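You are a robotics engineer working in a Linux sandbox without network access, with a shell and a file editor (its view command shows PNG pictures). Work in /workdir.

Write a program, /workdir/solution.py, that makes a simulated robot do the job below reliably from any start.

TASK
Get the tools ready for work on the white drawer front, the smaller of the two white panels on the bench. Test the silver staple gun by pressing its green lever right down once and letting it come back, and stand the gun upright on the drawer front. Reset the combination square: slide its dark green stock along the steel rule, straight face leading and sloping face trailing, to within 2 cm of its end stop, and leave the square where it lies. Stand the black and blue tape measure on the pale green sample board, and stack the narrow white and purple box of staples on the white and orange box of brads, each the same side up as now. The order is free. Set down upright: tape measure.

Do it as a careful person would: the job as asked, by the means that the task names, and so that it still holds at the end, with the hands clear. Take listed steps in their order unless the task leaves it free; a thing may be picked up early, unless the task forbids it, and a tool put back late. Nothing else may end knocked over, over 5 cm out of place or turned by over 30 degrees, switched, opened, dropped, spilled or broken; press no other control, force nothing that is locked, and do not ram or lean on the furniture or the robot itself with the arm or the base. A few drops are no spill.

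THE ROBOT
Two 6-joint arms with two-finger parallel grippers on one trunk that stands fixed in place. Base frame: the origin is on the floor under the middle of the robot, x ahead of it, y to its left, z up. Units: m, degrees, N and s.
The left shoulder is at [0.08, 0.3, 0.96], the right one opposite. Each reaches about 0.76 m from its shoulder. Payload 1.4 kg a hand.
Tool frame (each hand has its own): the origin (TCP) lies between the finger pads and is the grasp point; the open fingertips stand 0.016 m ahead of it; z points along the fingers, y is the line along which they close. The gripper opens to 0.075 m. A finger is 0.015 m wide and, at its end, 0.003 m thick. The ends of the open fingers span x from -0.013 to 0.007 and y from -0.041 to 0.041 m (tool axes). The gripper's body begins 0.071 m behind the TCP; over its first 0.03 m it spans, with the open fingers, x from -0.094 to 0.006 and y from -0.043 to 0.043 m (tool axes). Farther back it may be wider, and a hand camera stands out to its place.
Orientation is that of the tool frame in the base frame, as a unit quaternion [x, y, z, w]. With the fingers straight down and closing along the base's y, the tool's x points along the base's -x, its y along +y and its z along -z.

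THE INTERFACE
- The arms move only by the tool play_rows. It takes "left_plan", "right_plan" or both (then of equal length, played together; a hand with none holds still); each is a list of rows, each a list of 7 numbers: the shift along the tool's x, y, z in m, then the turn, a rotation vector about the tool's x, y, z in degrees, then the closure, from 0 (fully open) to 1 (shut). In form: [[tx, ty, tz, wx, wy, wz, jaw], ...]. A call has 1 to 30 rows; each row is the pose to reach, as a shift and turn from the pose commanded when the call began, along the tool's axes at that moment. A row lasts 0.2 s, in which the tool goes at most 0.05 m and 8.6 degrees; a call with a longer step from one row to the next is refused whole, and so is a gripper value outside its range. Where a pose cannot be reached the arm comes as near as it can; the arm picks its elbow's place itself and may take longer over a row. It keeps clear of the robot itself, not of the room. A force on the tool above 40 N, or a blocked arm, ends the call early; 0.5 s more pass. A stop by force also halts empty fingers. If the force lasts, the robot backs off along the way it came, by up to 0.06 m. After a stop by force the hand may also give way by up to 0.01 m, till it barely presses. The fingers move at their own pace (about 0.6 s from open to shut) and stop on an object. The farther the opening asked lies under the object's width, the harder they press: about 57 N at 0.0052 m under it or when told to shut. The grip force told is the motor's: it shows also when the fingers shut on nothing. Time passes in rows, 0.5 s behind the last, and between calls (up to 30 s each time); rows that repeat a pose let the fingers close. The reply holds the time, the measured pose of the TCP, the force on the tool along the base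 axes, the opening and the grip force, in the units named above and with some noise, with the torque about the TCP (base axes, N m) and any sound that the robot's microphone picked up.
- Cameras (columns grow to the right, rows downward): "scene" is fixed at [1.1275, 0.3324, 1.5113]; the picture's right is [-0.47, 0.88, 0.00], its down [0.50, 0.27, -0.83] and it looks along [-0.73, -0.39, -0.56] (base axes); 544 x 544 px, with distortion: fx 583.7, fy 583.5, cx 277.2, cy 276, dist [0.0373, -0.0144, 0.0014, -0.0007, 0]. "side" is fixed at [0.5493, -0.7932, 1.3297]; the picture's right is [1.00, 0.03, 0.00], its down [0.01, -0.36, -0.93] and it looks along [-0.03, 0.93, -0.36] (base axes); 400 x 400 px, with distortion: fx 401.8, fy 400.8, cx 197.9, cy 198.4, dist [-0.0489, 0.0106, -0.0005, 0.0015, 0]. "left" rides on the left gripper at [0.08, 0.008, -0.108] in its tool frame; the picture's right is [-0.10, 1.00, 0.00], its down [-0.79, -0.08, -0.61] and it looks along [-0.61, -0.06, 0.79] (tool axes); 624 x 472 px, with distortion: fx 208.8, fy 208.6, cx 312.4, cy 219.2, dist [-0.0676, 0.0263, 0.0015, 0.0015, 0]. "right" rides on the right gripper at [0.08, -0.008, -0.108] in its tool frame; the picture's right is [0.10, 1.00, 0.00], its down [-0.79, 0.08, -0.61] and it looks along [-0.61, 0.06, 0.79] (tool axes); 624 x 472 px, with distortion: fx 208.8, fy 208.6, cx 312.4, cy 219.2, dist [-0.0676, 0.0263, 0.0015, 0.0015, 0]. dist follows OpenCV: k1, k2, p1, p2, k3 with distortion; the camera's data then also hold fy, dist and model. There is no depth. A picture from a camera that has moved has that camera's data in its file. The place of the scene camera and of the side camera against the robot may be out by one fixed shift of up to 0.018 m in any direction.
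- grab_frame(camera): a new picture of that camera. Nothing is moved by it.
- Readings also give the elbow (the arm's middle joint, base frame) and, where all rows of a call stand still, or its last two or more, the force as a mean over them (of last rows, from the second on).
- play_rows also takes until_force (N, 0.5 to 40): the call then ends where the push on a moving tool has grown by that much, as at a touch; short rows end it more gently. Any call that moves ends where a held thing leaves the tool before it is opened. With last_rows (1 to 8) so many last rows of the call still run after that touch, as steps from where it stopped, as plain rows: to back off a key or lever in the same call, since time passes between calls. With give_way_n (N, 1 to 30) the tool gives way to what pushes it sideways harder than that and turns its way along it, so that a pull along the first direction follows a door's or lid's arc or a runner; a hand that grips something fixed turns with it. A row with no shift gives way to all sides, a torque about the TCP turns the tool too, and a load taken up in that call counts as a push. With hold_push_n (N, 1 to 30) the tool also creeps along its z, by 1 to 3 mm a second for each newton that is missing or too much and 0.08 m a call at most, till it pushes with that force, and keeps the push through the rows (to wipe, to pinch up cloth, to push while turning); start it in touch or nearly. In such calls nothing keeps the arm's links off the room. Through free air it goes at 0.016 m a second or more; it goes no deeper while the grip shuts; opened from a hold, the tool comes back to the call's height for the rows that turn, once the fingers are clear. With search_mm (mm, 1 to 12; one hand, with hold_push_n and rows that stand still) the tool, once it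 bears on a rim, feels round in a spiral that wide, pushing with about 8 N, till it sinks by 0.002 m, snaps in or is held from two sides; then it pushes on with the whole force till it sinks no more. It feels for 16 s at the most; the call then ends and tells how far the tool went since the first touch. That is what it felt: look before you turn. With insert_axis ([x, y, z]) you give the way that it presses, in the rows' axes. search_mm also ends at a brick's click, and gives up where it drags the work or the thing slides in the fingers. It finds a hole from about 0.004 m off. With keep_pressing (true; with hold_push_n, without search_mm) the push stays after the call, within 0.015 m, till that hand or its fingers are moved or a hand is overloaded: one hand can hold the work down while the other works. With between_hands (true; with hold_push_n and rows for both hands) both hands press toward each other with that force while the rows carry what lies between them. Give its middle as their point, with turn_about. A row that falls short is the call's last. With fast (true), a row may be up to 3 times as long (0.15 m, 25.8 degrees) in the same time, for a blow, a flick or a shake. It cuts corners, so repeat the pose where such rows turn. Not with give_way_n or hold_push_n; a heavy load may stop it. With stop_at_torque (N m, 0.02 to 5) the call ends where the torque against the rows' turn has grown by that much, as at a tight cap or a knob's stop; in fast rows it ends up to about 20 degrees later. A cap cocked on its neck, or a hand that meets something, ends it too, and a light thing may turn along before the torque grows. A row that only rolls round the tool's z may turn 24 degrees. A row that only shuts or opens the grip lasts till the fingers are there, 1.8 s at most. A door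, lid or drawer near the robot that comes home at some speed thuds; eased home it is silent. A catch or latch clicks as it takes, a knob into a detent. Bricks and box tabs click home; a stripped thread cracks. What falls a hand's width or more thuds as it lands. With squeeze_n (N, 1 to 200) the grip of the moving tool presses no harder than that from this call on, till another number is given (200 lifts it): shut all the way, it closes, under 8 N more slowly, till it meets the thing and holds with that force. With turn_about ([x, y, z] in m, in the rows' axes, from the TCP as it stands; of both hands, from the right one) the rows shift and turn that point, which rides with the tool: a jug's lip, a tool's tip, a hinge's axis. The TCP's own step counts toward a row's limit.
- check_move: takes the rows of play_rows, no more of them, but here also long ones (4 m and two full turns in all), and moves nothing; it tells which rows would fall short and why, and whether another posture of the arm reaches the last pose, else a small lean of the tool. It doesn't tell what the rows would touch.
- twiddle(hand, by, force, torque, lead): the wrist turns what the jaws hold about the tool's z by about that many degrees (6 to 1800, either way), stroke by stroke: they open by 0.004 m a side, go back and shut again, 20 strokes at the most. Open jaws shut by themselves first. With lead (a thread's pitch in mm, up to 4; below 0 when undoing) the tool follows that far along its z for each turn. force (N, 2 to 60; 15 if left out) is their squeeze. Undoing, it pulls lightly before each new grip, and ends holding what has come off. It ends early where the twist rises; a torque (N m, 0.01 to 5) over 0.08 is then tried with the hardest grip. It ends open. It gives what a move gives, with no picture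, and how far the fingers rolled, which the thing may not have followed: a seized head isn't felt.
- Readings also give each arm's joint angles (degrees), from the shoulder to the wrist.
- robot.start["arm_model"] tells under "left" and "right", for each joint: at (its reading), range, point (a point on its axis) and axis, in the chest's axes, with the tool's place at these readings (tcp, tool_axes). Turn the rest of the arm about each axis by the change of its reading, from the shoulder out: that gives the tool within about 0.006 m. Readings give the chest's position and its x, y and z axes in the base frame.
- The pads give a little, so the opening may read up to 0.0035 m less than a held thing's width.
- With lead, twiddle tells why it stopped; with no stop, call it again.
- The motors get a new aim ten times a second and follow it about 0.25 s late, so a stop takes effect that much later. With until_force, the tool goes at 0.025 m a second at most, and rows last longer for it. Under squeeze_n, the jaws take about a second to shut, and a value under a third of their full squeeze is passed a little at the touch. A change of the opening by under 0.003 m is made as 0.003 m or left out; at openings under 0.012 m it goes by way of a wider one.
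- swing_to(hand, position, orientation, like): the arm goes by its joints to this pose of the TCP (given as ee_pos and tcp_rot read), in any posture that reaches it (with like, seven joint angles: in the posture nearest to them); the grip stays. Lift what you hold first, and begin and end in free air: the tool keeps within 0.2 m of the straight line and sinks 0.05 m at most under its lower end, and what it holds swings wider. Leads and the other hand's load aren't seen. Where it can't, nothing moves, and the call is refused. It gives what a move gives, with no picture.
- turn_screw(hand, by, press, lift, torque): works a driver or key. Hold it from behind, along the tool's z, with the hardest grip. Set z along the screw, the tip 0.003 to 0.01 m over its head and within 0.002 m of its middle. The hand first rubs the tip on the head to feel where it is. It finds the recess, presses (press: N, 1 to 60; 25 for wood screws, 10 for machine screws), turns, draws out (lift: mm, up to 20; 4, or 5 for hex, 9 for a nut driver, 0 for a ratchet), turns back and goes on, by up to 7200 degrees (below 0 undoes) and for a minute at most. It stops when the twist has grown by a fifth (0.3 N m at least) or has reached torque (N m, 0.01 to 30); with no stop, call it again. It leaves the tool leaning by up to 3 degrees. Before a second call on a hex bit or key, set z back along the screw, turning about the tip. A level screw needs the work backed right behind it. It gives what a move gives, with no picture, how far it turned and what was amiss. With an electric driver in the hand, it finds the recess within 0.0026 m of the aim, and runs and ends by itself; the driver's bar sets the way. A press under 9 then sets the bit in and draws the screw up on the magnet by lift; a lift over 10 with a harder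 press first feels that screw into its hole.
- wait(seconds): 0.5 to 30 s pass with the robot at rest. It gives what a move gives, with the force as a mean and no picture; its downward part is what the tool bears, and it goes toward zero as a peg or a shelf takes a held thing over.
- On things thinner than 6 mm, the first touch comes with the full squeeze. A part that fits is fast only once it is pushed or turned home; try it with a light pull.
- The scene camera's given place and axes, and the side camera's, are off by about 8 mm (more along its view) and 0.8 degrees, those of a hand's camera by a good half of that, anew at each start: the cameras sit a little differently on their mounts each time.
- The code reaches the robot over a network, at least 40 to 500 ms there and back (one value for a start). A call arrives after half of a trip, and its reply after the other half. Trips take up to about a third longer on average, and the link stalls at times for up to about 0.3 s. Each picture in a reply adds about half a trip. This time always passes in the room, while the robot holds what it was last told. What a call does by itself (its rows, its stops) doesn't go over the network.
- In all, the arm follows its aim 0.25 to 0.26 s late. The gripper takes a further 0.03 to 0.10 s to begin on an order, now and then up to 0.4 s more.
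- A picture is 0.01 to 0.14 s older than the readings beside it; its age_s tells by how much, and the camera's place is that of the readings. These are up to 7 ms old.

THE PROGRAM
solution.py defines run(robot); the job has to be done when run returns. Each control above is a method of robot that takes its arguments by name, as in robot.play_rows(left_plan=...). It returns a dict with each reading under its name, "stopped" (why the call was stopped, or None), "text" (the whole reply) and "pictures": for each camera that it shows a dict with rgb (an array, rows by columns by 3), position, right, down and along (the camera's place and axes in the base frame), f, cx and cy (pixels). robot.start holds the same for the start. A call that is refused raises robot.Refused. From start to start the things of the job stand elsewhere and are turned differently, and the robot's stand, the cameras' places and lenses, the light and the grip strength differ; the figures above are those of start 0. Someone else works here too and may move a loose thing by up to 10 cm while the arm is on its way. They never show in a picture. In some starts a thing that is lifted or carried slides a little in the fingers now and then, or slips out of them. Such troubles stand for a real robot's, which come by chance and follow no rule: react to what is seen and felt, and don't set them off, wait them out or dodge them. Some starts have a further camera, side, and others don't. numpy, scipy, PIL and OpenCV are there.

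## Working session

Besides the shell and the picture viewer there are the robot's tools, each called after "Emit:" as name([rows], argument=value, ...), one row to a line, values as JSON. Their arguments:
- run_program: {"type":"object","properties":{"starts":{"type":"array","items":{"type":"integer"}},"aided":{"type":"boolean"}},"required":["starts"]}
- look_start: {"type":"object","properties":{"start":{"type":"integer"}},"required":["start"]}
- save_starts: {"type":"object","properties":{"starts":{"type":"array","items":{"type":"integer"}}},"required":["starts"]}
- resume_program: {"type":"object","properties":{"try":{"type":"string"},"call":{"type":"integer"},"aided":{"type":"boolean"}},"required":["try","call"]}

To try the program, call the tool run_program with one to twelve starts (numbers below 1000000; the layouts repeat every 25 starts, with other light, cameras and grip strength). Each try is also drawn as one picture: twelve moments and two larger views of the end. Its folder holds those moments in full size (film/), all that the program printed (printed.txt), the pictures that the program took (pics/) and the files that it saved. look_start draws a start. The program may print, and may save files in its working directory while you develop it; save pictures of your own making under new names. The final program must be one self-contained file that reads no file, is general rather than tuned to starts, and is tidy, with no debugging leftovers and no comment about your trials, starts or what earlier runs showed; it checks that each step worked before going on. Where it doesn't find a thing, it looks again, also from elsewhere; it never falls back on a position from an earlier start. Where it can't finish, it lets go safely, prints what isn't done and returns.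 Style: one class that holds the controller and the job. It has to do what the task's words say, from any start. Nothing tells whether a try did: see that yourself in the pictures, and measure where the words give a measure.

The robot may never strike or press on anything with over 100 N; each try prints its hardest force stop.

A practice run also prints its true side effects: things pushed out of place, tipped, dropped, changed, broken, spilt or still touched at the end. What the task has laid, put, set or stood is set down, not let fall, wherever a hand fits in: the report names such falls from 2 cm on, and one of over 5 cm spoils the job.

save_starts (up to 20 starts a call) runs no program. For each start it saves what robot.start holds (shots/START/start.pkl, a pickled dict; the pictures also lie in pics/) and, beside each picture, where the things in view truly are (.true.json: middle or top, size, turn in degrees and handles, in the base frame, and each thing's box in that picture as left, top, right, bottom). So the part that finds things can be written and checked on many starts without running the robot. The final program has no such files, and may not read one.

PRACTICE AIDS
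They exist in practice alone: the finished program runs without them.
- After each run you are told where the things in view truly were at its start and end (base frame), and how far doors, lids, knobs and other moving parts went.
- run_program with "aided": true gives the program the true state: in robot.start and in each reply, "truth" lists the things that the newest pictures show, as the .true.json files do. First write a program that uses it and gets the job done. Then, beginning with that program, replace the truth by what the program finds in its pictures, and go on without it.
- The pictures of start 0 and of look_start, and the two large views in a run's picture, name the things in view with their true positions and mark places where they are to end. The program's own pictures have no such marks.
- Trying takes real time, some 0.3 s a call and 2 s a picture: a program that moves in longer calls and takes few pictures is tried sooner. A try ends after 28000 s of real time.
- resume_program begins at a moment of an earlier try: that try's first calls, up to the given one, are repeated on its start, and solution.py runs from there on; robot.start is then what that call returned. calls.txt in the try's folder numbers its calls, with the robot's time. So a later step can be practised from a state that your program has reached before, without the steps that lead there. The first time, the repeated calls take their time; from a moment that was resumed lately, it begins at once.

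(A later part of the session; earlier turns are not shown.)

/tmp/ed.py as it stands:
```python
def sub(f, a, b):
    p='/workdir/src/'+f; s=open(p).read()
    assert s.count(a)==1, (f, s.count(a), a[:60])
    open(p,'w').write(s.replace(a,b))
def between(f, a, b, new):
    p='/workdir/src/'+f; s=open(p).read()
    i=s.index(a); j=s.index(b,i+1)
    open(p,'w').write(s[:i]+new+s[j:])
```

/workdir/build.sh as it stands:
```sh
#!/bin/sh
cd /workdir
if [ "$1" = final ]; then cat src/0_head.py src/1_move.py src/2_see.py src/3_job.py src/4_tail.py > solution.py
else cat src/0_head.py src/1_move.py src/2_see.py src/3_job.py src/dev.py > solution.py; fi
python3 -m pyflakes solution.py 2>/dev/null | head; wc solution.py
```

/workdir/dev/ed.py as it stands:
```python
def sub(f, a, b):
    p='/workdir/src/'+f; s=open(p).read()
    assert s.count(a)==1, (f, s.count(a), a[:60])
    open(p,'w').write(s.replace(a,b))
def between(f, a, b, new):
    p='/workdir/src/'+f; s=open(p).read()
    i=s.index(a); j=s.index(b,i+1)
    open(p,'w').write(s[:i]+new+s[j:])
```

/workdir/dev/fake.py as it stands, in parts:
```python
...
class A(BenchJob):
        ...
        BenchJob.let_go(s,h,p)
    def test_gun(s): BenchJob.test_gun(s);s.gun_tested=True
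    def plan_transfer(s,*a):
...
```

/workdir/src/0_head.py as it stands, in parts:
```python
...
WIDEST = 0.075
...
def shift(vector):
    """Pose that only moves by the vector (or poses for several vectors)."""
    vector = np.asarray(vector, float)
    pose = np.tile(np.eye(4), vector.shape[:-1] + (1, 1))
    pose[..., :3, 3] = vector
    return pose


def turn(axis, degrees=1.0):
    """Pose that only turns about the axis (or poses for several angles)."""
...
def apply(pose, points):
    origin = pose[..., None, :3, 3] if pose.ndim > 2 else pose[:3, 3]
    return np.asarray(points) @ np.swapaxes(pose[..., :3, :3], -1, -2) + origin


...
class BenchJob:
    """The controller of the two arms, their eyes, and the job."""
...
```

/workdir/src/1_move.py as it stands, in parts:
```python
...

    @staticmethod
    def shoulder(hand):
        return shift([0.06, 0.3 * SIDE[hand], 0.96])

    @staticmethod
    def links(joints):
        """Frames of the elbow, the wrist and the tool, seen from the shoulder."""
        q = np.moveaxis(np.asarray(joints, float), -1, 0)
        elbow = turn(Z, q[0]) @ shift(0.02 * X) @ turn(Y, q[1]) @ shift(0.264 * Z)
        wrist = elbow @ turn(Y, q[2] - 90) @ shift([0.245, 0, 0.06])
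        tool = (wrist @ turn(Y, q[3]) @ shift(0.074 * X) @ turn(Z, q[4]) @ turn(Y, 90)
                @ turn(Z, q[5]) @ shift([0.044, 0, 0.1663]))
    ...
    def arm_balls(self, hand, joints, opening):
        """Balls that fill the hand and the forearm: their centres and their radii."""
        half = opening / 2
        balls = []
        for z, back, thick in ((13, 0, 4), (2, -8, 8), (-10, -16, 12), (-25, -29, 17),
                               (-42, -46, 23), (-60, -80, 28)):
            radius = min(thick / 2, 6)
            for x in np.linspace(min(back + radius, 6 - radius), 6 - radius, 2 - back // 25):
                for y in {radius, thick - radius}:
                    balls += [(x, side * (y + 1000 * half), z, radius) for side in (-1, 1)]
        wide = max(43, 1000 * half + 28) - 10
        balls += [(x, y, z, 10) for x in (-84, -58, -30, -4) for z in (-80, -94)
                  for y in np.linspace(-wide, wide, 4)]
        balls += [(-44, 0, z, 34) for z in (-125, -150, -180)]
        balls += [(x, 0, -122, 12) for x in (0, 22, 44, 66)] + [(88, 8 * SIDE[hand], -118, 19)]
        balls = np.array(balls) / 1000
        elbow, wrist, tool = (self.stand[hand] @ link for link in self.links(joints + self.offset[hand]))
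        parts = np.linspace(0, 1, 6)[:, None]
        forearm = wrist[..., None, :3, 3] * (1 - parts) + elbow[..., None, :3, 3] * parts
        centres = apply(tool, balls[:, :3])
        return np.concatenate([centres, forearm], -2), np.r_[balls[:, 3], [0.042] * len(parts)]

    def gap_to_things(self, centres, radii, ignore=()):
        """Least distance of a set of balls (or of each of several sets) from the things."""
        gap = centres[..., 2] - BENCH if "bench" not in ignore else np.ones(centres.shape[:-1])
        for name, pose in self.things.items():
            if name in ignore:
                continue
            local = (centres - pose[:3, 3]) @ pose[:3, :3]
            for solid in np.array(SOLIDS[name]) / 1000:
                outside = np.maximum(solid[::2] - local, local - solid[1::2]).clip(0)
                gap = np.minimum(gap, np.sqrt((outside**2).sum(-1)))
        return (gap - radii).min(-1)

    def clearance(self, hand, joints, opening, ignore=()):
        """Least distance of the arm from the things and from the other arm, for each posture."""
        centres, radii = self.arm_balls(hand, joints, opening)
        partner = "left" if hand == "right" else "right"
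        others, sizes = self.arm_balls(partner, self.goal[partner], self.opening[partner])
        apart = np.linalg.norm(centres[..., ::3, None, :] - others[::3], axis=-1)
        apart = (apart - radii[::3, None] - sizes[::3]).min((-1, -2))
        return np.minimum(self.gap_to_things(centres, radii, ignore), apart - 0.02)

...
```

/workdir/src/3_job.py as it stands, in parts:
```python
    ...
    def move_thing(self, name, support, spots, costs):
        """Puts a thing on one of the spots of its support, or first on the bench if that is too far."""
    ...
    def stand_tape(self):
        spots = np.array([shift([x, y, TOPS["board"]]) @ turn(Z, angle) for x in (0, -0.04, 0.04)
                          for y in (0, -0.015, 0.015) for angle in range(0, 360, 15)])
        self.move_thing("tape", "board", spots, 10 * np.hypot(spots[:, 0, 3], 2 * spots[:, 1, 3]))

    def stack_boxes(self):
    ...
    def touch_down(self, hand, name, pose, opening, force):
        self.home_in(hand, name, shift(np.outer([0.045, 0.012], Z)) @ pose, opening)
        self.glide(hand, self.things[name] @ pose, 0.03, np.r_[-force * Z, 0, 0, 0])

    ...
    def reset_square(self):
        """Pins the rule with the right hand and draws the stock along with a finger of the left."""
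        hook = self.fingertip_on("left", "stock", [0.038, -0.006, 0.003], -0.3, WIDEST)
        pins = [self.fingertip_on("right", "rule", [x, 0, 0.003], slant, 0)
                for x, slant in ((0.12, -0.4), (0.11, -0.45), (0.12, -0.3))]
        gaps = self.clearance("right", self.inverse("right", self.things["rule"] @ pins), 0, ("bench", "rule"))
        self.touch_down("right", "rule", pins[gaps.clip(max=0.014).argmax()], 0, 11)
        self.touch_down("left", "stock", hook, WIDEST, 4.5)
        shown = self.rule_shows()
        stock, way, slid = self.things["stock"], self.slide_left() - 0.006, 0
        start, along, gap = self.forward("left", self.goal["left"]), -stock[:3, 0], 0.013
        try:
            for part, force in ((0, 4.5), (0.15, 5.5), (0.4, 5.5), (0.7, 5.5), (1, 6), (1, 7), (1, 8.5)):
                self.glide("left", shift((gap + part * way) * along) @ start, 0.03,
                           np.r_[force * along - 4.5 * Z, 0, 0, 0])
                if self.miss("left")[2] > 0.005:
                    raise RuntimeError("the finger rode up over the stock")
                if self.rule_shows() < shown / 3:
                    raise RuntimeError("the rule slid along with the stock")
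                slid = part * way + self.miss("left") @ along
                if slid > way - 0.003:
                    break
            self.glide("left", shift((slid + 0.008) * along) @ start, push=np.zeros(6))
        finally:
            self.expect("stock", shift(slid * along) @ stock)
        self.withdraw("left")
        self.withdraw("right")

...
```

```bash
cd /workdir/dev && cp -r ../src ../backup/src_026 && python3 - <<'E'
from ed import *
between('1_move.py','''    @staticmethod
    def links(joints):''','''    @staticmethod
    def angles(tool):''','''    @staticmethod
    def links(joints):
        """Frames of the elbow, the wrist, the wrist's yaw motor and the tool, seen from the shoulder."""
        q = np.moveaxis(np.asarray(joints, float), -1, 0)
        elbow = turn(Z, q[0]) @ shift(0.02 * X) @ turn(Y, q[1]) @ shift(0.264 * Z)
        wrist = elbow @ turn(Y, q[2] - 90) @ shift([0.245, 0, 0.06])
        motor = wrist @ turn(Y, q[3]) @ shift(0.074 * X)
        tool = motor @ turn(Z, q[4]) @ turn(Y, 90) @ turn(Z, q[5]) @ shift([0.044, 0, 0.1663])
        return elbow, wrist, motor, tool

''')
between('1_move.py','''        elbow, wrist, tool = (self.stand''','''    def gap_to_things''','''        elbow, wrist, motor, tool = (self.stand[hand] @ link for link in self.links(joints + self.offset[hand]))
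        parts = np.linspace(0, 1, 6)[:, None]
        forearm = wrist[..., None, :3, 3] * (1 - parts) + elbow[..., None, :3, 3] * parts
        centres = [apply(tool, balls[:, :3]), forearm, apply(motor, [0.04 * Z, 0.075 * Z])]
        return np.concatenate(centres, -2), np.r_[balls[:, 3], [0.042] * len(parts), 0.034, 0.034]

''')
sub('1_move.py','''        apart = np.linalg.norm(centres[..., ::3, None, :] - others[::3], axis=-1)
        apart = (apart - radii[::3, None] - sizes[::3]).min((-1, -2))
''','''        some = (radii > 0.018) | (np.arange(len(radii)) % 3 == 0)
        apart = np.linalg.norm(centres[..., some, None, :] - others[some], axis=-1)
        apart = (apart - radii[some, None] - sizes[some]).min((-1, -2))
''')
sub('1_move.py','apart - 0.02)','apart - 0.01)')
sub('3_job.py','''        self.move_thing("tape", "board", spots, 10 * np.hypot(spots[:, 0, 3], 2 * spots[:, 1, 3]))
''','''        costs = 10 * np.hypot(spots[:, 0, 3], 2 * spots[:, 1, 3])
        if "rule" in self.things:  # leaves room for the hand that will pin the rule
            apart = (self.things["board"] @ spots - self.things["rule"] @ shift(0.12 * X))[:, :2, 3]
            costs += 100 * np.maximum(0.13 - np.linalg.norm(apart, axis=1), 0)
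        self.move_thing("tape", "board", spots, costs)
''')
sub('3_job.py','[0.038, -0.006, 0.003], -0.3, WIDEST)','[0.038, -0.006, 0.003], -0.2, WIDEST)')
sub('3_job.py','((0.12, -0.4), (0.11, -0.45), (0.12, -0.3))]','((0.12, -0.42), (0.11, -0.45))]')
sub('3_job.py','hook, WIDEST, 4.5)','hook, WIDEST, 5)')
sub('3_job.py','force * along - 4.5 * Z','force * along - 5 * Z')
sub('fake.py'.replace('fake.py','../dev/fake.py'),"    def test_gun(s):","""    def touch_down(s,h,n,pose,opening,force):
        BenchJob.touch_down(s,h,n,pose,opening,force)
        c,r=s.arm_balls('right',s.goal['right'],0);c2,r2=s.arm_balls('left',s.goal['left'],WIDEST)
        if h=='left': print('   pin things %.0f arms %.0f tape'%(1000*s.gap_to_things(c,r,('bench','rule')),1000*(np.linalg.norm(c[:,None]-c2,axis=-1)-r[:,None]-r2).min()),(np.linalg.inv(s.things['board'])@s.things['tape'])[:2,3])
    def test_gun(s):""")
E
(python3 fake.py $(seq 0 12) > /tmp/f1.txt 2>&1 &  python3 fake.py $(seq 13 24) > /tmp/f2.txt 2>&1; wait); cat /tmp/f1.txt /tmp/f2.txt | grep -v "gun at\|rows\|The tools" | cut -c1-130
```

```text
== start 0
   tape board right cost [1.8] tilt -22 open 0.07 h 0.035 turn -15 lift 0.042
   staples brads right cost [1.6] tilt -30 open 0.07 h 0.018 turn 8 lift 0.045
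   pin things 18 arms 22 tape [0. 0.]
== start 1
   tape board right cost [1.8] tilt -22 open 0.07 h 0.035 turn -15 lift 0.042
   staples brads right cost [0.6] tilt -8 open 0.07 h 0.021 turn -19 lift 0.045
   pin things 18 arms 31 tape [0. 0.]
== start 2
   tape board right cost [1.8] tilt -22 open 0.07 h 0.035 turn -15 lift 0.042
   staples brads right cost [1.1] tilt 15 open 0.07 h 0.021 turn -29 lift 0.045
   pin things 18 arms 31 tape [0. 0.]
== start 3
   tape board right cost [1.2] tilt 30 open 0.07 h 0.037 turn -17 lift 0.027
   staples brads right cost [2.0] tilt 22 open 0.07 h 0.019 turn 61 lift 0.045
   pin things 18 arms 35 tape [0. 0.]
== start 4
   tape board right cost [2.1] tilt -30 open 0.07 h 0.037 turn -15 lift 0.042
   staples board left cost [inf, 6.0] tilt 22 open 0.07 h 0.019 turn -8 lift 0.015
   staples brads right cost [1.7] tilt 0 open 0.07 h 0.021 turn -30 lift 0.045
   pin things 18 arms 35 tape [0. 0.]
== start 5
   tape board right cost [1.7] tilt 22 open 0.07 h 0.035 turn -7 lift 0.042
   staples brads left cost [2.6] tilt -38 open 0.07 h 0.020 turn -52 lift 0.045
   pin things 18 arms 22 tape [0. 0.]
== start 6
   tape board right cost [1.8] tilt -22 open 0.07 h 0.035 turn -21 lift 0.042
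   staples brads right cost [1.0] tilt 22 open 0.07 h 0.019 turn -5 lift 0.045
   pin things 18 arms 31 tape [0. 0.]
== start 7
   tape board right cost [2.2] tilt 30 open 0.07 h 0.035 turn -40 lift 0.042
   staples brads right cost [4.4] tilt 15 open 0.07 h 0.021 turn -15 lift 0.045
   pin things 18 arms 31 tape [0. 0.]
== start 8
   tape board right cost [2.1] tilt -15 open 0.07 h 0.035 turn 38 lift 0.027
   staples brads right cost [2.1] tilt -30 open 0.07 h 0.018 turn 40 lift 0.045
   pin things 18 arms 31 tape [0. 0.]
== start 9
   tape board right cost [1.8] tilt 22 open 0.07 h 0.035 turn -14 lift 0.042
   staples board left cost [inf, 12.3] tilt 15 open 0.07 h 0.025 turn -56 lift 0.030
   staples brads right cost [1.3] tilt 15 open 0.07 h 0.020 turn 60 lift 0.045
   pin things 18 arms 22 tape [0. 0.]
== start 10
   tape board right cost [1.6] tilt 15 open 0.07 h 0.035 turn -26 lift 0.042
   staples brads right cost [1.1] tilt 22 open 0.07 h 0.019 turn 4 lift 0.045
   pin things 18 arms 31 tape [0. 0.]
== start 11
   tape board right cost [1.5] tilt -15 open 0.07 h 0.037 turn -15 lift 0.042
   staples brads right cost [0.6] tilt 8 open 0.07 h 0.021 turn -23 lift 0.045
   pin things 18 arms 35 tape [0. 0.]
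== start 12
   tape board right cost [1.8] tilt -22 open 0.07 h 0.035 turn -15 lift 0.042
   staples brads right cost [2.2] tilt -38 open 0.07 h 0.020 turn 21 lift 0.045
   pin things 18 arms 22 tape [0. 0.]
== start 13
   tape board right cost [1.5] tilt -15 open 0.07 h 0.037 turn -15 lift 0.042
   staples brads right cost [1.6] tilt -15 open 0.07 h 0.020 turn -96 lift 0.045
   pin things 18 arms 35 tape [0. 0.]
== start 14
   tape board right cost [1.7] tilt 22 open 0.07 h 0.035 turn -10 lift 0.042
   staples brads right cost [1.7] tilt -30 open 0.07 h 0.020 turn -37 lift 0.045
   pin things 18 arms 31 tape [0. 0.]
== start 15
   tape board right cost [1.5] tilt -15 open 0.07 h 0.037 turn -15 lift 0.042
   staples brads right cost [2.2] tilt -22 open 0.07 h 0.019 turn -64 lift 0.045
   pin things 18 arms 35 tape [0. 0.]
== start 16
   tape board right cost [1.8] tilt -22 open 0.07 h 0.035 turn -15 lift 0.042
   staples brads right cost [6.5, 11.5] tilt 15 open 0.07 h 0.025 turn -11 lift 0.045
   pin things 18 arms 31 tape [0. 0.]
== start 17
   tape board right cost [0.9] tilt -22 open 0.07 h 0.035 turn -14 lift 0.027
   staples brads right cost [3.3] tilt -45 open 0.057 h 0.019 turn 4 lift 0.045
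   pin things 18 arms 31 tape [0. 0.]
== start 18
   tape board right cost [4.9, 9.0] tilt 22 open 0.07 h 0.045 turn -21 lift 0.042
   staples board left cost [inf, 11.1] tilt 38 open 0.057 h 0.023 turn -29 lift 0.015
   staples brads right cost [1.0] tilt 0 open 0.07 h 0.021 turn 30 lift 0.045
   pin things 18 arms 31 tape [0. 0.]
== start 19
   tape board right cost [0.7] tilt 22 open 0.07 h 0.035 turn 9 lift 0.027
   staples brads right cost [2.2] tilt 30 open 0.07 h 0.022 turn -4 lift 0.045
   pin things 18 arms 35 tape [0. 0.]
== start 20
   tape board right cost [1.7] tilt -30 open 0.07 h 0.045 turn 3 lift 0.027
   staples brads right cost [2.4] tilt 30 open 0.07 h 0.018 turn 68 lift 0.045
   pin things 18 arms 31 tape [0. 0.]
== start 21
   tape board right cost [1.3] tilt 30 open 0.07 h 0.037 turn -7 lift 0.027
   staples brads left cost [2.4] tilt 38 open 0.07 h 0.020 turn -36 lift 0.045
   pin things 18 arms 22 tape [0. 0.]
== start 22
   tape board right cost [1.8] tilt -22 open 0.07 h 0.035 turn -15 lift 0.042
   staples brads right cost [2.3] tilt 38 open 0.07 h 0.020 turn 30 lift 0.045
   pin things 18 arms 22 tape [0. 0.]
== start 23
   tape board right cost [1.8] tilt -22 open 0.07 h 0.035 turn -15 lift 0.042
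   staples brads right cost [1.6] tilt -22 open 0.07 h 0.023 turn 3 lift 0.045
   pin things 18 arms 31 tape [0. 0.]
== start 24
   tape board right cost [1.7] tilt -15 open 0.07 h 0.035 turn -34 lift 0.042
   staples brads right cost [1.2] tilt -15 open 0.07 h 0.020 turn 43 lift 0.045
   pin things 18 arms 35 tape [0. 0.]
```

```bash
cd /workdir && sh build.sh
```

```text
 1414  9209 78476 solution.py
```

Emit:
resume_program(try="025_start113", call=78, aided=true)

```text
start 113: the program ran to its end; ended at 437 s after 190 calls; force stops 0; side effects: none; picture: runs/028_start113/film.png
truly, at the start (base frame, m): staple gun lever middle [0.53, -0.225, 0.985], turned to -0.0 degrees (shut 0.0, open 18.0); staple gun middle [0.53, -0.2, 0.942], turned -90.0 degrees; drawer front middle [0.714, -0.078, 0.889], turned 90.0 degrees; tape measure middle [0.43, -0.14, 0.913], turned -90.0 degrees; painted sample board middle [0.53, -0.235, 0.886], turned -90.0 degrees; square stock middle [0.559, 0.041, 0.888], slid to 0.08 (shut 0.0, open 0.18); staple box middle [0.451, 0.011, 0.892], turned -174.0 degrees; brad box middle [0.43, -0.26, 0.895], turned -90.0 degrees; combination square middle [0.52, 0.03, 0.881], turned -90.0 degrees; lamp lead connector middle [0.675, -0.395, 0.884], turned -90.0 degrees; lamp lead middle [0.68, -0.455, 0.883]; lamp lead splice middle [0.68, -0.53, 0.883], turned -90.0 degrees
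truly, at the end (base frame, m): staple gun lever middle [0.707, -0.154, 0.984], turned to -0.0 degrees (shut 0.0, open 18.0); staple gun middle [0.707, -0.129, 0.941], turned -90.0 degrees; drawer front middle [0.714, -0.078, 0.889], turned 90.0 degrees; tape measure middle [0.529, -0.236, 0.925], turned -105.0 degrees; painted sample board middle [0.53, -0.234, 0.886], turned -90.0 degrees; square stock middle [0.559, 0.113, 0.888], slid to 0.0081 (shut 0.0, open 0.18); staple box middle [0.434, -0.259, 0.922], turned 90.0 degrees; brad box middle [0.43, -0.26, 0.895], turned -90.0 degrees; combination square middle [0.52, 0.031, 0.881], turned -90.0 degrees; lamp lead connector middle [0.675, -0.395, 0.884], turned -90.0 degrees; impact driver direction switch middle [0.744, -0.436, 1.122], turned to -24.0 degrees (shut -24.0, open 24.0)
truly, parts that move: staple gun lever turns from 0 (shut) to 18 (open) degrees: -0 at the start, -0 to 18 on the way, -0 at the end; square stock slides from 0 (shut) to 180 (open) mm: 80 at the start, 8.1 to 80 on the way, 8.1 at the end; impact driver direction switch turns from -24 (shut) to 24 (open) degrees: -24 at the start, -24 to -24 on the way, -24 at the end; impact driver trigger slides from 0 (shut) to 8 (open) mm: -0 at the start, -0 to -0 on the way, -0 at the end; impact driver battery left release key turns from 0 (shut) to 8 (open) degrees: -0 at the start, -0 to -0 on the way, -0 at the end; fourth hinge screw slides from 0 (shut) to 12 (open) mm: 12 at the start, 12 to 12 on the way, 12 at the end; third hinge screw slides from 0 (shut) to 12 (open) mm: 0 at the start, 0 to 0 on the way, 0 at the end; second hinge screw slides from 0 (shut) to 12 (open) mm: 0 at the start, 0 to 0 on the way, 0 at the end
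Trying to stand the tape on the sample board: the tape slid down in the fingers.
The tools are ready.
```

```bash
cd /workdir && ls runs | tail -3; cut -c1-230 runs/028_start113/notes.txt
```

```text
025_start120
026_start100
028_start113
 140.0 HALT resumed
 168.2 survey#0 (0,) 6s gun 0.95 sta 0.89 fro 1.00 sto 0.89 bra 0.93 tap 0.80 boa 0.99 rul 0.93  gun [ 2.  -8.1] boa [ 0.1 -2.8] fro [-1.3 -3. ] rul [ 1.8 -2.1] tap [-0.1 -1.8] sta [ 1.3 -2. ] bra [-0. -2.] slide 0.0812
 168.2 stand_tape
 168.2 transfer tape board right tilt -15 open 0.07 h 0.037 turn -16 lift 0.042
 179.2   look#6 tape step [ 2.5 -1.6 -2.2] [ 0.3 -0.4  0.2] at [16.6 -2.8 93.3] | fro 1.00 bra 0.95 tap 0.75 boa 1.00 rul 1.00 
 181.1   look#7 tape step [-0.   0.1 -0.4] [0.1 0.  0.4] at [ 7.4 -0.5 70. ] | fro 1.00 bra 0.76 tap 0.64 boa 0.96 rul 1.00 
 186.4   look#8 tape step [-1.3 -0.2 -0.3] [-0.1  0.   0.5] at [-2.8 -0.5 34.8] | bra 0.21 tap 0.63 boa 1.00 rul 1.00 {'brads'}
 193.0   grip r z 35.5 F [0. 0. 0.] err [-0.2 -0.2 -1. ] defl [ 0.   0.2 -0.   0.1 -0.1 -0. ] Fz -0.5 w 0.0317 [0.43, -0.14, 0.913] -90.0 t0 
 194.4   move r z 38.1 F [0.  0.  2.5] err [-1.3  0.8 -1.3] defl [ 0.1  1.5  0.8  0.4 -0.8 -0.1] Fz -2.3 w 0.0317 [0.429, -0.14, 0.915] -90.0 t0 
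 196.2   move r z 81.0 F [0.  0.  2.5] err [-0.4 -0.2  3.5] defl [ 0.1  0.9  0.8  0.3 -0.8  0.1] Fz -3.2 w 0.0314 [0.428, -0.138, 0.914] -92.0 t0 
 196.2 SLID [-11.   -0.2  41. ]
 196.2   look#9 board step [-0.1 -0.8 -0.1] [-0. -0. -0.] at [ -97.2 -102.    80.7] | fro 1.00 bra 0.67 boa 1.00 rul 1.00 {'brads'}
 196.2 FAILED the tape slid down in the fingers
 197.8   move r z 82.1 F [0.  0.  2.5] err [-2.2 -1.  -0.8] defl [ 0.1  1.   1.6 -0.1 -1.   0.1] Fz -4.6 w 0.0314 [0.426, -0.139, 0.915] -92.0 t1 
 199.2   move r z 79.5 F [0. 0. 0.] err [-1.6 -1.4  2.6] defl [-0.  -0.3 -0.1  0.5  0.2  0. ] Fz 1.9 w 0.0314 [0.427, -0.139, 0.914] -92.0 t0 
 200.4   move r z 79.7 F [0. 0. 0.] err [-1.8 -1.1  2.2] defl [ 0.  -0.3  0.3 -0.   0.1 -0. ] Fz 0.6 w 0.0314 [0.427, -0.139, 0.914] -92.0 t0 
 202.0   grip r z 79.7 F [0. 0. 0.] err [-1.7 -1.2  2.2] defl [-0.  -0.3  0.3 -0.   0.1 -0. ] Fz 0.5 w 0.0703 [0.427, -0.139, 0.913] -92.0 t1 
 227.1 survey#10 (0,) 2s gun 0.96 sta 0.89 fro 1.00 sto 0.89 bra 0.94 boa 0.99 rul 0.93 tap 0.82  gun [ 2.6 -8.5] boa [ 0.3 -2.5] fro [-0.7 -3.1] rul [ 2.4 -2.2] tap [ 0.6 -1.8] sta [ 1.9 -1.7] bra [ 0.2 -1.6] slide 0.0810
 227.1 stand_tape
 227.1 transfer tape board right tilt -15 open 0.07 h 0.037 turn -15 lift 0.042
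 233.9   look#16 tape step [ 1.9 -0.7 -2. ] [ 0.3 -0.2  0.5] at [17.6 -1.6 95.3] | fro 1.00 bra 0.99 boa 1.00 rul 1.00 tap 0.66 
 236.1   look#17 tape step [ 0.1  0.5 -0.5] [ 0.1 -0.   0.6] at [ 7.9  0.6 69.4] | fro 1.00 bra 0.80 boa 0.95 rul 1.00 tap 0.64 
 238.2   look#18 tape step [-0.5  0.5  0.7] [-0.1  0.   0.4] at [-1.5  0.9 37.3] | bra 0.44 boa 0.98 rul 1.00 tap 0.69 
 240.3   grip r z 36.9 F [0. 0. 0.] err [ 0.4 -0.7 -0.3] defl [-0.2 -0.6 -0.5  0.3 -0.1 -0.4] Fz 2.3 w 0.0317 [0.428, -0.139, 0.913] -92.0 t0 
 241.7   move r z 38.6 F [0.  0.  2.5] err [-0.2  0.2 -2.3] defl [-0.   1.7  0.4  0.  -0.9 -0. ] Fz -3.3 w 0.0317 [0.427, -0.139, 0.915] -92.0 t0 
 243.6   move r z 75.9 F [0.  0.  2.5] err [-0.6 -0.6 -3. ] defl [ 0.1  1.5  1.3 -0.1 -1.   0.3] Fz -4.4 w 0.0317 [0.425, -0.139, 0.952] -92.0 t0 
 243.6   look#19 board step [-0.6 -0.7 -1.4] [-0.  -0.1 -0.1] at [ -98.  -105.2   74.4] | fro 1.00 bra 0.54 boa 1.00 rul 1.00 
 245.8   move r z 78.3 F [0.  0.  2.5] err [-1.5 -0.2 -0.6] defl [ 0.2 -0.1  1.2  0.2 -1.5  0.2] Fz -4.5 w 0.0317 [0.451, -0.162, 0.956] -95.0 t0 
 245.8   look#20 board step [-1.2 -0.4  0.1] [0.1 0.1 0.2] at [-75.  -79.6  78.4] | fro 1.00 bra 0.74 boa 0.93 rul 1.00 
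 247.9   move r z 77.8 F [0.  0.  2.5] err [-1.7  1.9 -1.1] defl [ 0.5 -0.   1.3 -0.1 -1.3  0.1] Fz -4.6 w 0.0317 [0.477, -0.185, 0.956] -98.0 t0 
 247.9   look#21 board step [-0.2 -0.4 -0.1] [ 0.   0.1 -0. ] at [-52.  -53.7  77.7] | fro 1.00 boa 0.91 
 250.1   move r z 79.7 F [0.  0.  2.5] err [-1.3  0.4  0.8] defl [ 0.3  0.   0.8  0.4 -1.1 -0. ] Fz -5.3 w 0.0317 [0.503, -0.211, 0.957] -102.0 t0 
 250.1   look#22 board step [-0.2 -0.5 -0. ] [-0.  0. -0.] at [-26.4 -27.4  79.7] | fro 1.00 bra 1.00 boa 0.94 
 252.4   move r z 78.5 F [0.  0.  2.5] err [-1.6  0.2 -0.3] defl [ 0.2  0.1  1.1  0.3 -1.1 -0.2] Fz -4.4 w 0.0317 [0.528, -0.235, 0.956] -105.0 t0 
 252.4   look#23 board step [ 0.  -0.1 -0.3] [-0.   0.  -0.1] at [-1.9 -1.2 78.3] | fro 1.00 bra 1.00 boa 0.98 
 254.3   move r z 62.0 F [0.  0.  2.5] err [-0.2 -0.2  1.1] defl [ 0.2  1.1 -0.3  1.  -1.2  0.1] Fz -1.3 w 0.0317 [0.53, -0.236, 0.939] -105.0 t0 
 255.8   move r z 55.0 F [0.  0.  2.5] err [-0.  -0.4  1.1] defl [ 0.1  1.3 -0.5  1.2 -1.2 -0.1] Fz -1.7 w 0.0317 [0.531, -0.236, 0.932] -105.0 t0 
 257.2   move r z 47.9 F [0. 0. 0.] err [-2.   0.3 -0.1] defl [ 0.1  0.  -0.   0.4 -0.  -0.1] Fz 1.1 w 0.0317 [0.529, -0.236, 0.926] -105.0 t0 
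 258.6   move r z 47.6 F [0. 0. 0.] err [-1.5  0.2  5.7] defl [ 0.1 -0.4 -0.8  1.1  0.1 -0.1] Fz 5.9 w 0.0317 [0.529, -0.236, 0.925] -105.0 t0 
 259.9   move r z 47.9 F [0. 0. 0.] err [-1.5  0.   2.3] defl [ 0.1 -0.2  0.6 -0.   0.  -0.1] Fz -1.1 w 0.0317 [0.529, -0.236, 0.926] -105.0 t0 
 261.7   grip r z 47.9 F [0. 0. 0.] err [-0.8 -0.4  2.3] defl [ 0.  -0.1  0.6 -0.2  0.  -0.1] Fz -0.6 w 0.0696 [0.529, -0.236, 0.925] -105.0 t1 
 287.4 survey#24 (0,) 2s gun 0.95 sta 0.88 fro 1.00 sto 0.88 bra 0.94 boa 0.99 rul 0.93 tap 0.81  gun [ 2.6 -8.1] boa [ 0.7 -2. ] fro [-0.3 -2.5] rul [ 2.6 -1.7] tap [ 1.6 -2.8] sta [ 2.  -1.5] bra [ 0.6 -1. ] slide 0.0810
 287.4 stack_boxes
 287.4 transfer staples brads right tilt -15 open 0.07 h 0.020 turn -96 lift 0.045
 293.3   look#30 staples step [-2.2  0.7 -1.7] [ 0.2  0.1 -0.1] at [15.   0.6 82.4] | sta 0.87 fro 1.00 sto 0.81 boa 1.00 rul 0.90 tap 0.71 
 295.2   look#31 staples step [ 0.2 -1.7 -1.3] [0.1 0.3 0.2] at [11.3 -0.2 49. ] | sta 0.87 fro 0.86 sto 0.80 boa 1.00 rul 0.87 tap 0.73 
 297.3   look#32 staples step [ 1.5 -0.   0. ] [0.1 0.  0.1] at [ 4.5  0.1 19.2] | sta 0.84 fro 0.67 sto 0.72 boa 1.00 rul 0.98 tap 0.77 
 300.5   grip r z 20.6 F [0. 0. 0.] err [ 0.4 -0.3  0.4] defl [ 0.1 -0.1 -0.7  0.5 -0.2  0.3] Fz 3.3 w 0.0396 [0.451, 0.011, 0.893] -174.0 t0 
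 301.9   move r z 25.3 F [0. 0. 2.] err [ 0.8 -0.2  0.7] defl [ 0.1  0.6 -0.4  0.7 -0.4  0.4] Fz -2.5 w 0.0396 [0.452, 0.011, 0.897] -174.0 t0 
 304.3   move r z 63.4 F [0. 0. 2.] err [ 0.6  0.6 -2.2] defl [ 0.1  1.7 -0.2  0.5 -0.1  0.1] Fz -1.2 w 0.0396 [0.452, 0.011, 0.934] -174.0 t3 
 304.3   look#33 brads step [ 0.2 -0.7 -1. ] [-0.2 -0.1 -0.1] at [-270.8   21.8   62.4] | gun 0.93 fro 0.83 boa 1.00 rul 0.97 tap 0.71 
 306.6   move r z 63.6 F [0. 0. 2.] err [-1.  -0.7 -2. ] defl [ 0.1  1.8 -0.5  0.4  0.5 -0.3] Fz -2.6 w 0.0396 [0.447, -0.027, 0.936] 173.0 t1 
 306.6   look#34 brads step [ 0.7 -0.2  0.5] [0.  0.1 0.2] at [-230.7   17.4   64.1] | fro 0.81 bra 0.96 boa 1.00 rul 0.87 tap 0.74 
 309.2   move r z 65.6 F [0. 0. 2.] err [ 2.4  1.7 -0. ] defl [ 0.1  1.9 -1.2  0.7  0.5 -0.5] Fz 0.5 w 0.0396 [0.448, -0.064, 0.938] 159.0 t0 
 309.2   look#35 brads step [ 0.1 -0.2  0.5] [0.1 0.1 0.1] at [-194.2   17.7   66.2] | fro 1.00 sto 0.79 bra 0.92 boa 0.99 rul 0.86 tap 0.82 
 311.5   move r z 66.0 F [0. 0. 2.] err [0.3 0.9 0.4] defl [ 0.2  1.1 -0.   0.2  0.3 -0.3] Fz -1.1 w 0.0396 [0.442, -0.103, 0.938] 145.0 t0 
 311.5   look#36 brads step [-0.3  0.2  0.6] [-0.1  0.1 -0. ] at [-155.8   12.7   66.6] | fro 0.96 sto 0.81 bra 0.94 boa 0.99 rul 0.78 
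 313.6   move r z 66.1 F [0. 0. 2.] err [1.2 1.8 0.5] defl [ 0.4  1.4 -0.5  0.3  0.1 -0.3] Fz -0.5 w 0.0396 [0.44, -0.141, 0.938] 132.0 t0 
 313.6   look#37 brads step [-0.8 -0.7  0.4] [-0.   0.1  0. ] at [-119.3    9.6   66.4] | gun 1.00 bra 1.00 rul 0.89 tap 0.55 
 315.8   move r z 65.8 F [0. 0. 2.] err [-2.7 -2.1  0.2] defl [-0.1  0.4  1.  -0.6  0.5 -0.5] Fz -0.2 w 0.0396 [0.434, -0.183, 0.937] 118.0 t0 
 315.8   look#38 brads step [-0.5 -3.8  0.4] [0.1 0.1 0.2] at [-76.9  -0.6  66.1] | gun 0.90 boa 1.00 tap 1.00 
 317.9   move r z 66.9 F [0. 0. 2.] err [-0.4  1.   1.3] defl [ 0.4  1.3 -0.5  0.2  0.1 -0.2] Fz -0.4 w 0.0396 [0.436, -0.219, 0.938] 104.0 t0 
 317.9   look#39 brads step [ 0.1 -0.7  0.5] [-0. -0. -0.] at [-41.1   1.3  67.4] | boa 0.99 tap 0.68 
 320.0   move r z 66.7 F [0. 0. 2.] err [-1.4 -1.3  1.1] defl [ 0.   0.9  0.1 -0.2 -0.1 -0.7] Fz -1.5 w 0.0396 [0.433, -0.26, 0.938] 91.0 t0 
 320.0   look#40 brads step [ 0.2 -0.4 -0.6] [ 0.1 -0.  -0.1] at [-0.1 -1.8 66.1] | boa 0.98 tap 0.59 
 321.6   move r z 64.3 F [0. 0. 2.] err [ 0.3 -0.7  2. ] defl [ 0.   0.2 -0.   0.1 -0.1 -0.2] Fz -0.3 w 0.0396 [0.435, -0.26, 0.936] 90.0 t1 
 326.3   move r z 54.4 F [0. 0. 2.] err [-0.4  0.  -0.9] defl [-0.   0.1  0.3 -0.  -0.  -0. ] Fz -0.2 w 0.0396 [0.434, -0.259, 0.926] 90.0 t0 
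 327.7   move r z 50.4 F [0. 0. 0.] err [-0.7  0.3  1.1] defl [ 0.  -0.7 -0.6  0.6 -0.  -0. ] Fz 5.6 w 0.0396 [0.434, -0.259, 0.922] 90.0 t0 
 329.1   move r z 50.3 F [0. 0. 0.] err [-0.4 -0.3  7. ] defl [-0.1 -1.2 -1.3  1.4 -0.  -0.1] Fz 8.4 w 0.0396 [0.434, -0.259, 0.923] 90.0 t0 
 330.4   move r z 50.8 F [0. 0. 0.] err [-0.7  0.1  2.5] defl [ 0.  -0.6  0.4 -0.  -0.1 -0.1] Fz -1.1 w 0.0396 [0.434, -0.259, 0.923] 90.0 t0 
 332.0   grip r z 50.9 F [0. 0. 0.] err [-0.6  0.1  2.6] defl [ 0.  -0.6  0.3  0.  -0.1 -0.1] Fz -1.8 w 0.0696 [0.434, -0.259, 0.922] 90.0 t0 
 357.1 survey#41 (0,) 2s gun 0.95 fro 1.00 sto 0.91 bra 0.76 boa 0.99 rul 0.88 tap 0.78 sta 0.92  gun [ 2.9 -7.3] boa [ 0.7 -2.4] fro [-0.4 -3.2] rul [ 2.7 -2.1] tap [ 1.6 -3.3] sta [-0.1 -1.8] bra [ 3.7 -0.7] slide 0.0811
 357.1 reset_square
 362.9   look#47 rule step [-0.3  1.6 -1.7] [ 0.1 -0.2  0.1] at [126.3   5.8  61.8] | fro 1.00 sto 0.93 boa 1.00 rul 0.87 tap 0.64 
 372.0   look#48 rule step [-1.5 -0.1 -0.7] [-0.1  0.   0.1] at [124.3   1.4  30.1] | fro 1.00 sto 0.86 boa 0.99 rul 0.86 tap 0.66 
 375.7   move r z 15.2 F [ -0.  -0. -11.] err [-4.2 -5.2 -3.2] defl [ 0.  -3.1 -2.1 -0.2  3.   0.9] Fz 8.2 w 0.0 [0.559, 0.041, 0.888] 0.08 t [0.52, 0.03, 0.881]
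 379.6   look#49 stock step [ 1.1 -1.  -1. ] [-0.1  0.   0.2] at [  6.4 -10.2  67.7] | fro 0.99 sto 0.81 rul 0.94 
 388.1   look#50 stock step [ 0.6 -0.9 -0.2] [-0.  -0.  -0.2] at [  4.5 -12.7  43.7] | fro 1.00 sto 0.78 rul 0.98 
 391.4   move l z 24.9 F [-0. -0. -5.] err [-2.3  0.4  0.1] defl [-0.1 -1.5 -1.1 -0.6  0.8  0.2] Fz 6.0 w 0.0749 [0.559, 0.041, 0.888] 0.08 t [0.52, 0.03, 0.881]
 391.4   shows 0.305
 393.8   move l z 24.2 F [ 0.1  4.5 -5. ] err [-0.9 -0.9 -0.6] defl [-1.5 -1.4 -1.7 -4.3 -2.7 -1.5] Fz 4.9 w 0.0749 [0.559, 0.041, 0.888] 0.08 t [0.52, 0.03, 0.881]
 393.8   shows 0.307
 395.8   move l z 22.7 F [ 0.1  5.5 -5. ] err [-1.1 -9.4 -2.1] defl [-2.3 -1.2 -1.8 -6.1 -4.7 -2.1] Fz 5.2 w 0.0749 [0.559, 0.041, 0.888] 0.0797 t [0.52, 0.03, 0.881]
 395.8   shows 0.305
 398.2   move l z 23.1 F [ 0.1  5.5 -5. ] err [ 0.1 -5.1 -1.8] defl [-1.8 -1.3 -1.6 -5.8 -4.7 -2. ] Fz 3.8 w 0.0749 [0.559, 0.065, 0.888] 0.0563 t [0.52, 0.03, 0.881]
 398.2   shows 0.305
 400.7   move l z 23.1 F [ 0.1  5.5 -5. ] err [ 0.4 -5.4 -1.7] defl [-2.  -1.3 -1.5 -5.8 -4.5 -2. ] Fz 5.3 w 0.0749 [0.559, 0.087, 0.888] 0.0347 t [0.52, 0.031, 0.881]
 400.7   shows 0.321
 402.9   move l z 23.5 F [ 0.1  6.  -5. ] err [ 0.7 -1.1 -1.3] defl [-1.8 -1.5 -1.3 -5.8 -4.9 -2. ] Fz 1.5 w 0.0749 [0.559, 0.113, 0.888] 0.0082 t [0.52, 0.031, 0.881]
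 402.9   shows 0.308
 404.9   move l z 25.4 F [0. 0. 0.] err [ 0.6 -0.8  0.6] defl [ 0.4 -1.1  1.1 -1.1 -1.   0.1] Fz -0.8 w 0.0749 [0.559, 0.113, 0.888] 0.0081 t [0.52, 0.031, 0.881]
 412.8   move r z 19.3 F [0. 0. 0.] err [-1.5 -2.6  0.9] defl [-0.   0.3  0.3  0.3 -0.   0. ] Fz -1.8 w 0.0 [0.559, 0.113, 0.888] 0.0081 t [0.52, 0.031, 0.881]
 436.4 survey#57 (0,) 2s gun 0.96 fro 1.00 sto 0.92 bra 0.96 boa 0.99 rul 0.87 tap 0.82 sta 0.96  gun [ 3.2 -7.5] boa [ 1.6 -2.9] fro [ 0.2 -3.6] rul [ 3.7 -2.8] tap [ 2.3 -3.8] sta [ 0.7 -2. ] bra [ 1.2 -0.4] slide 0.0085
```

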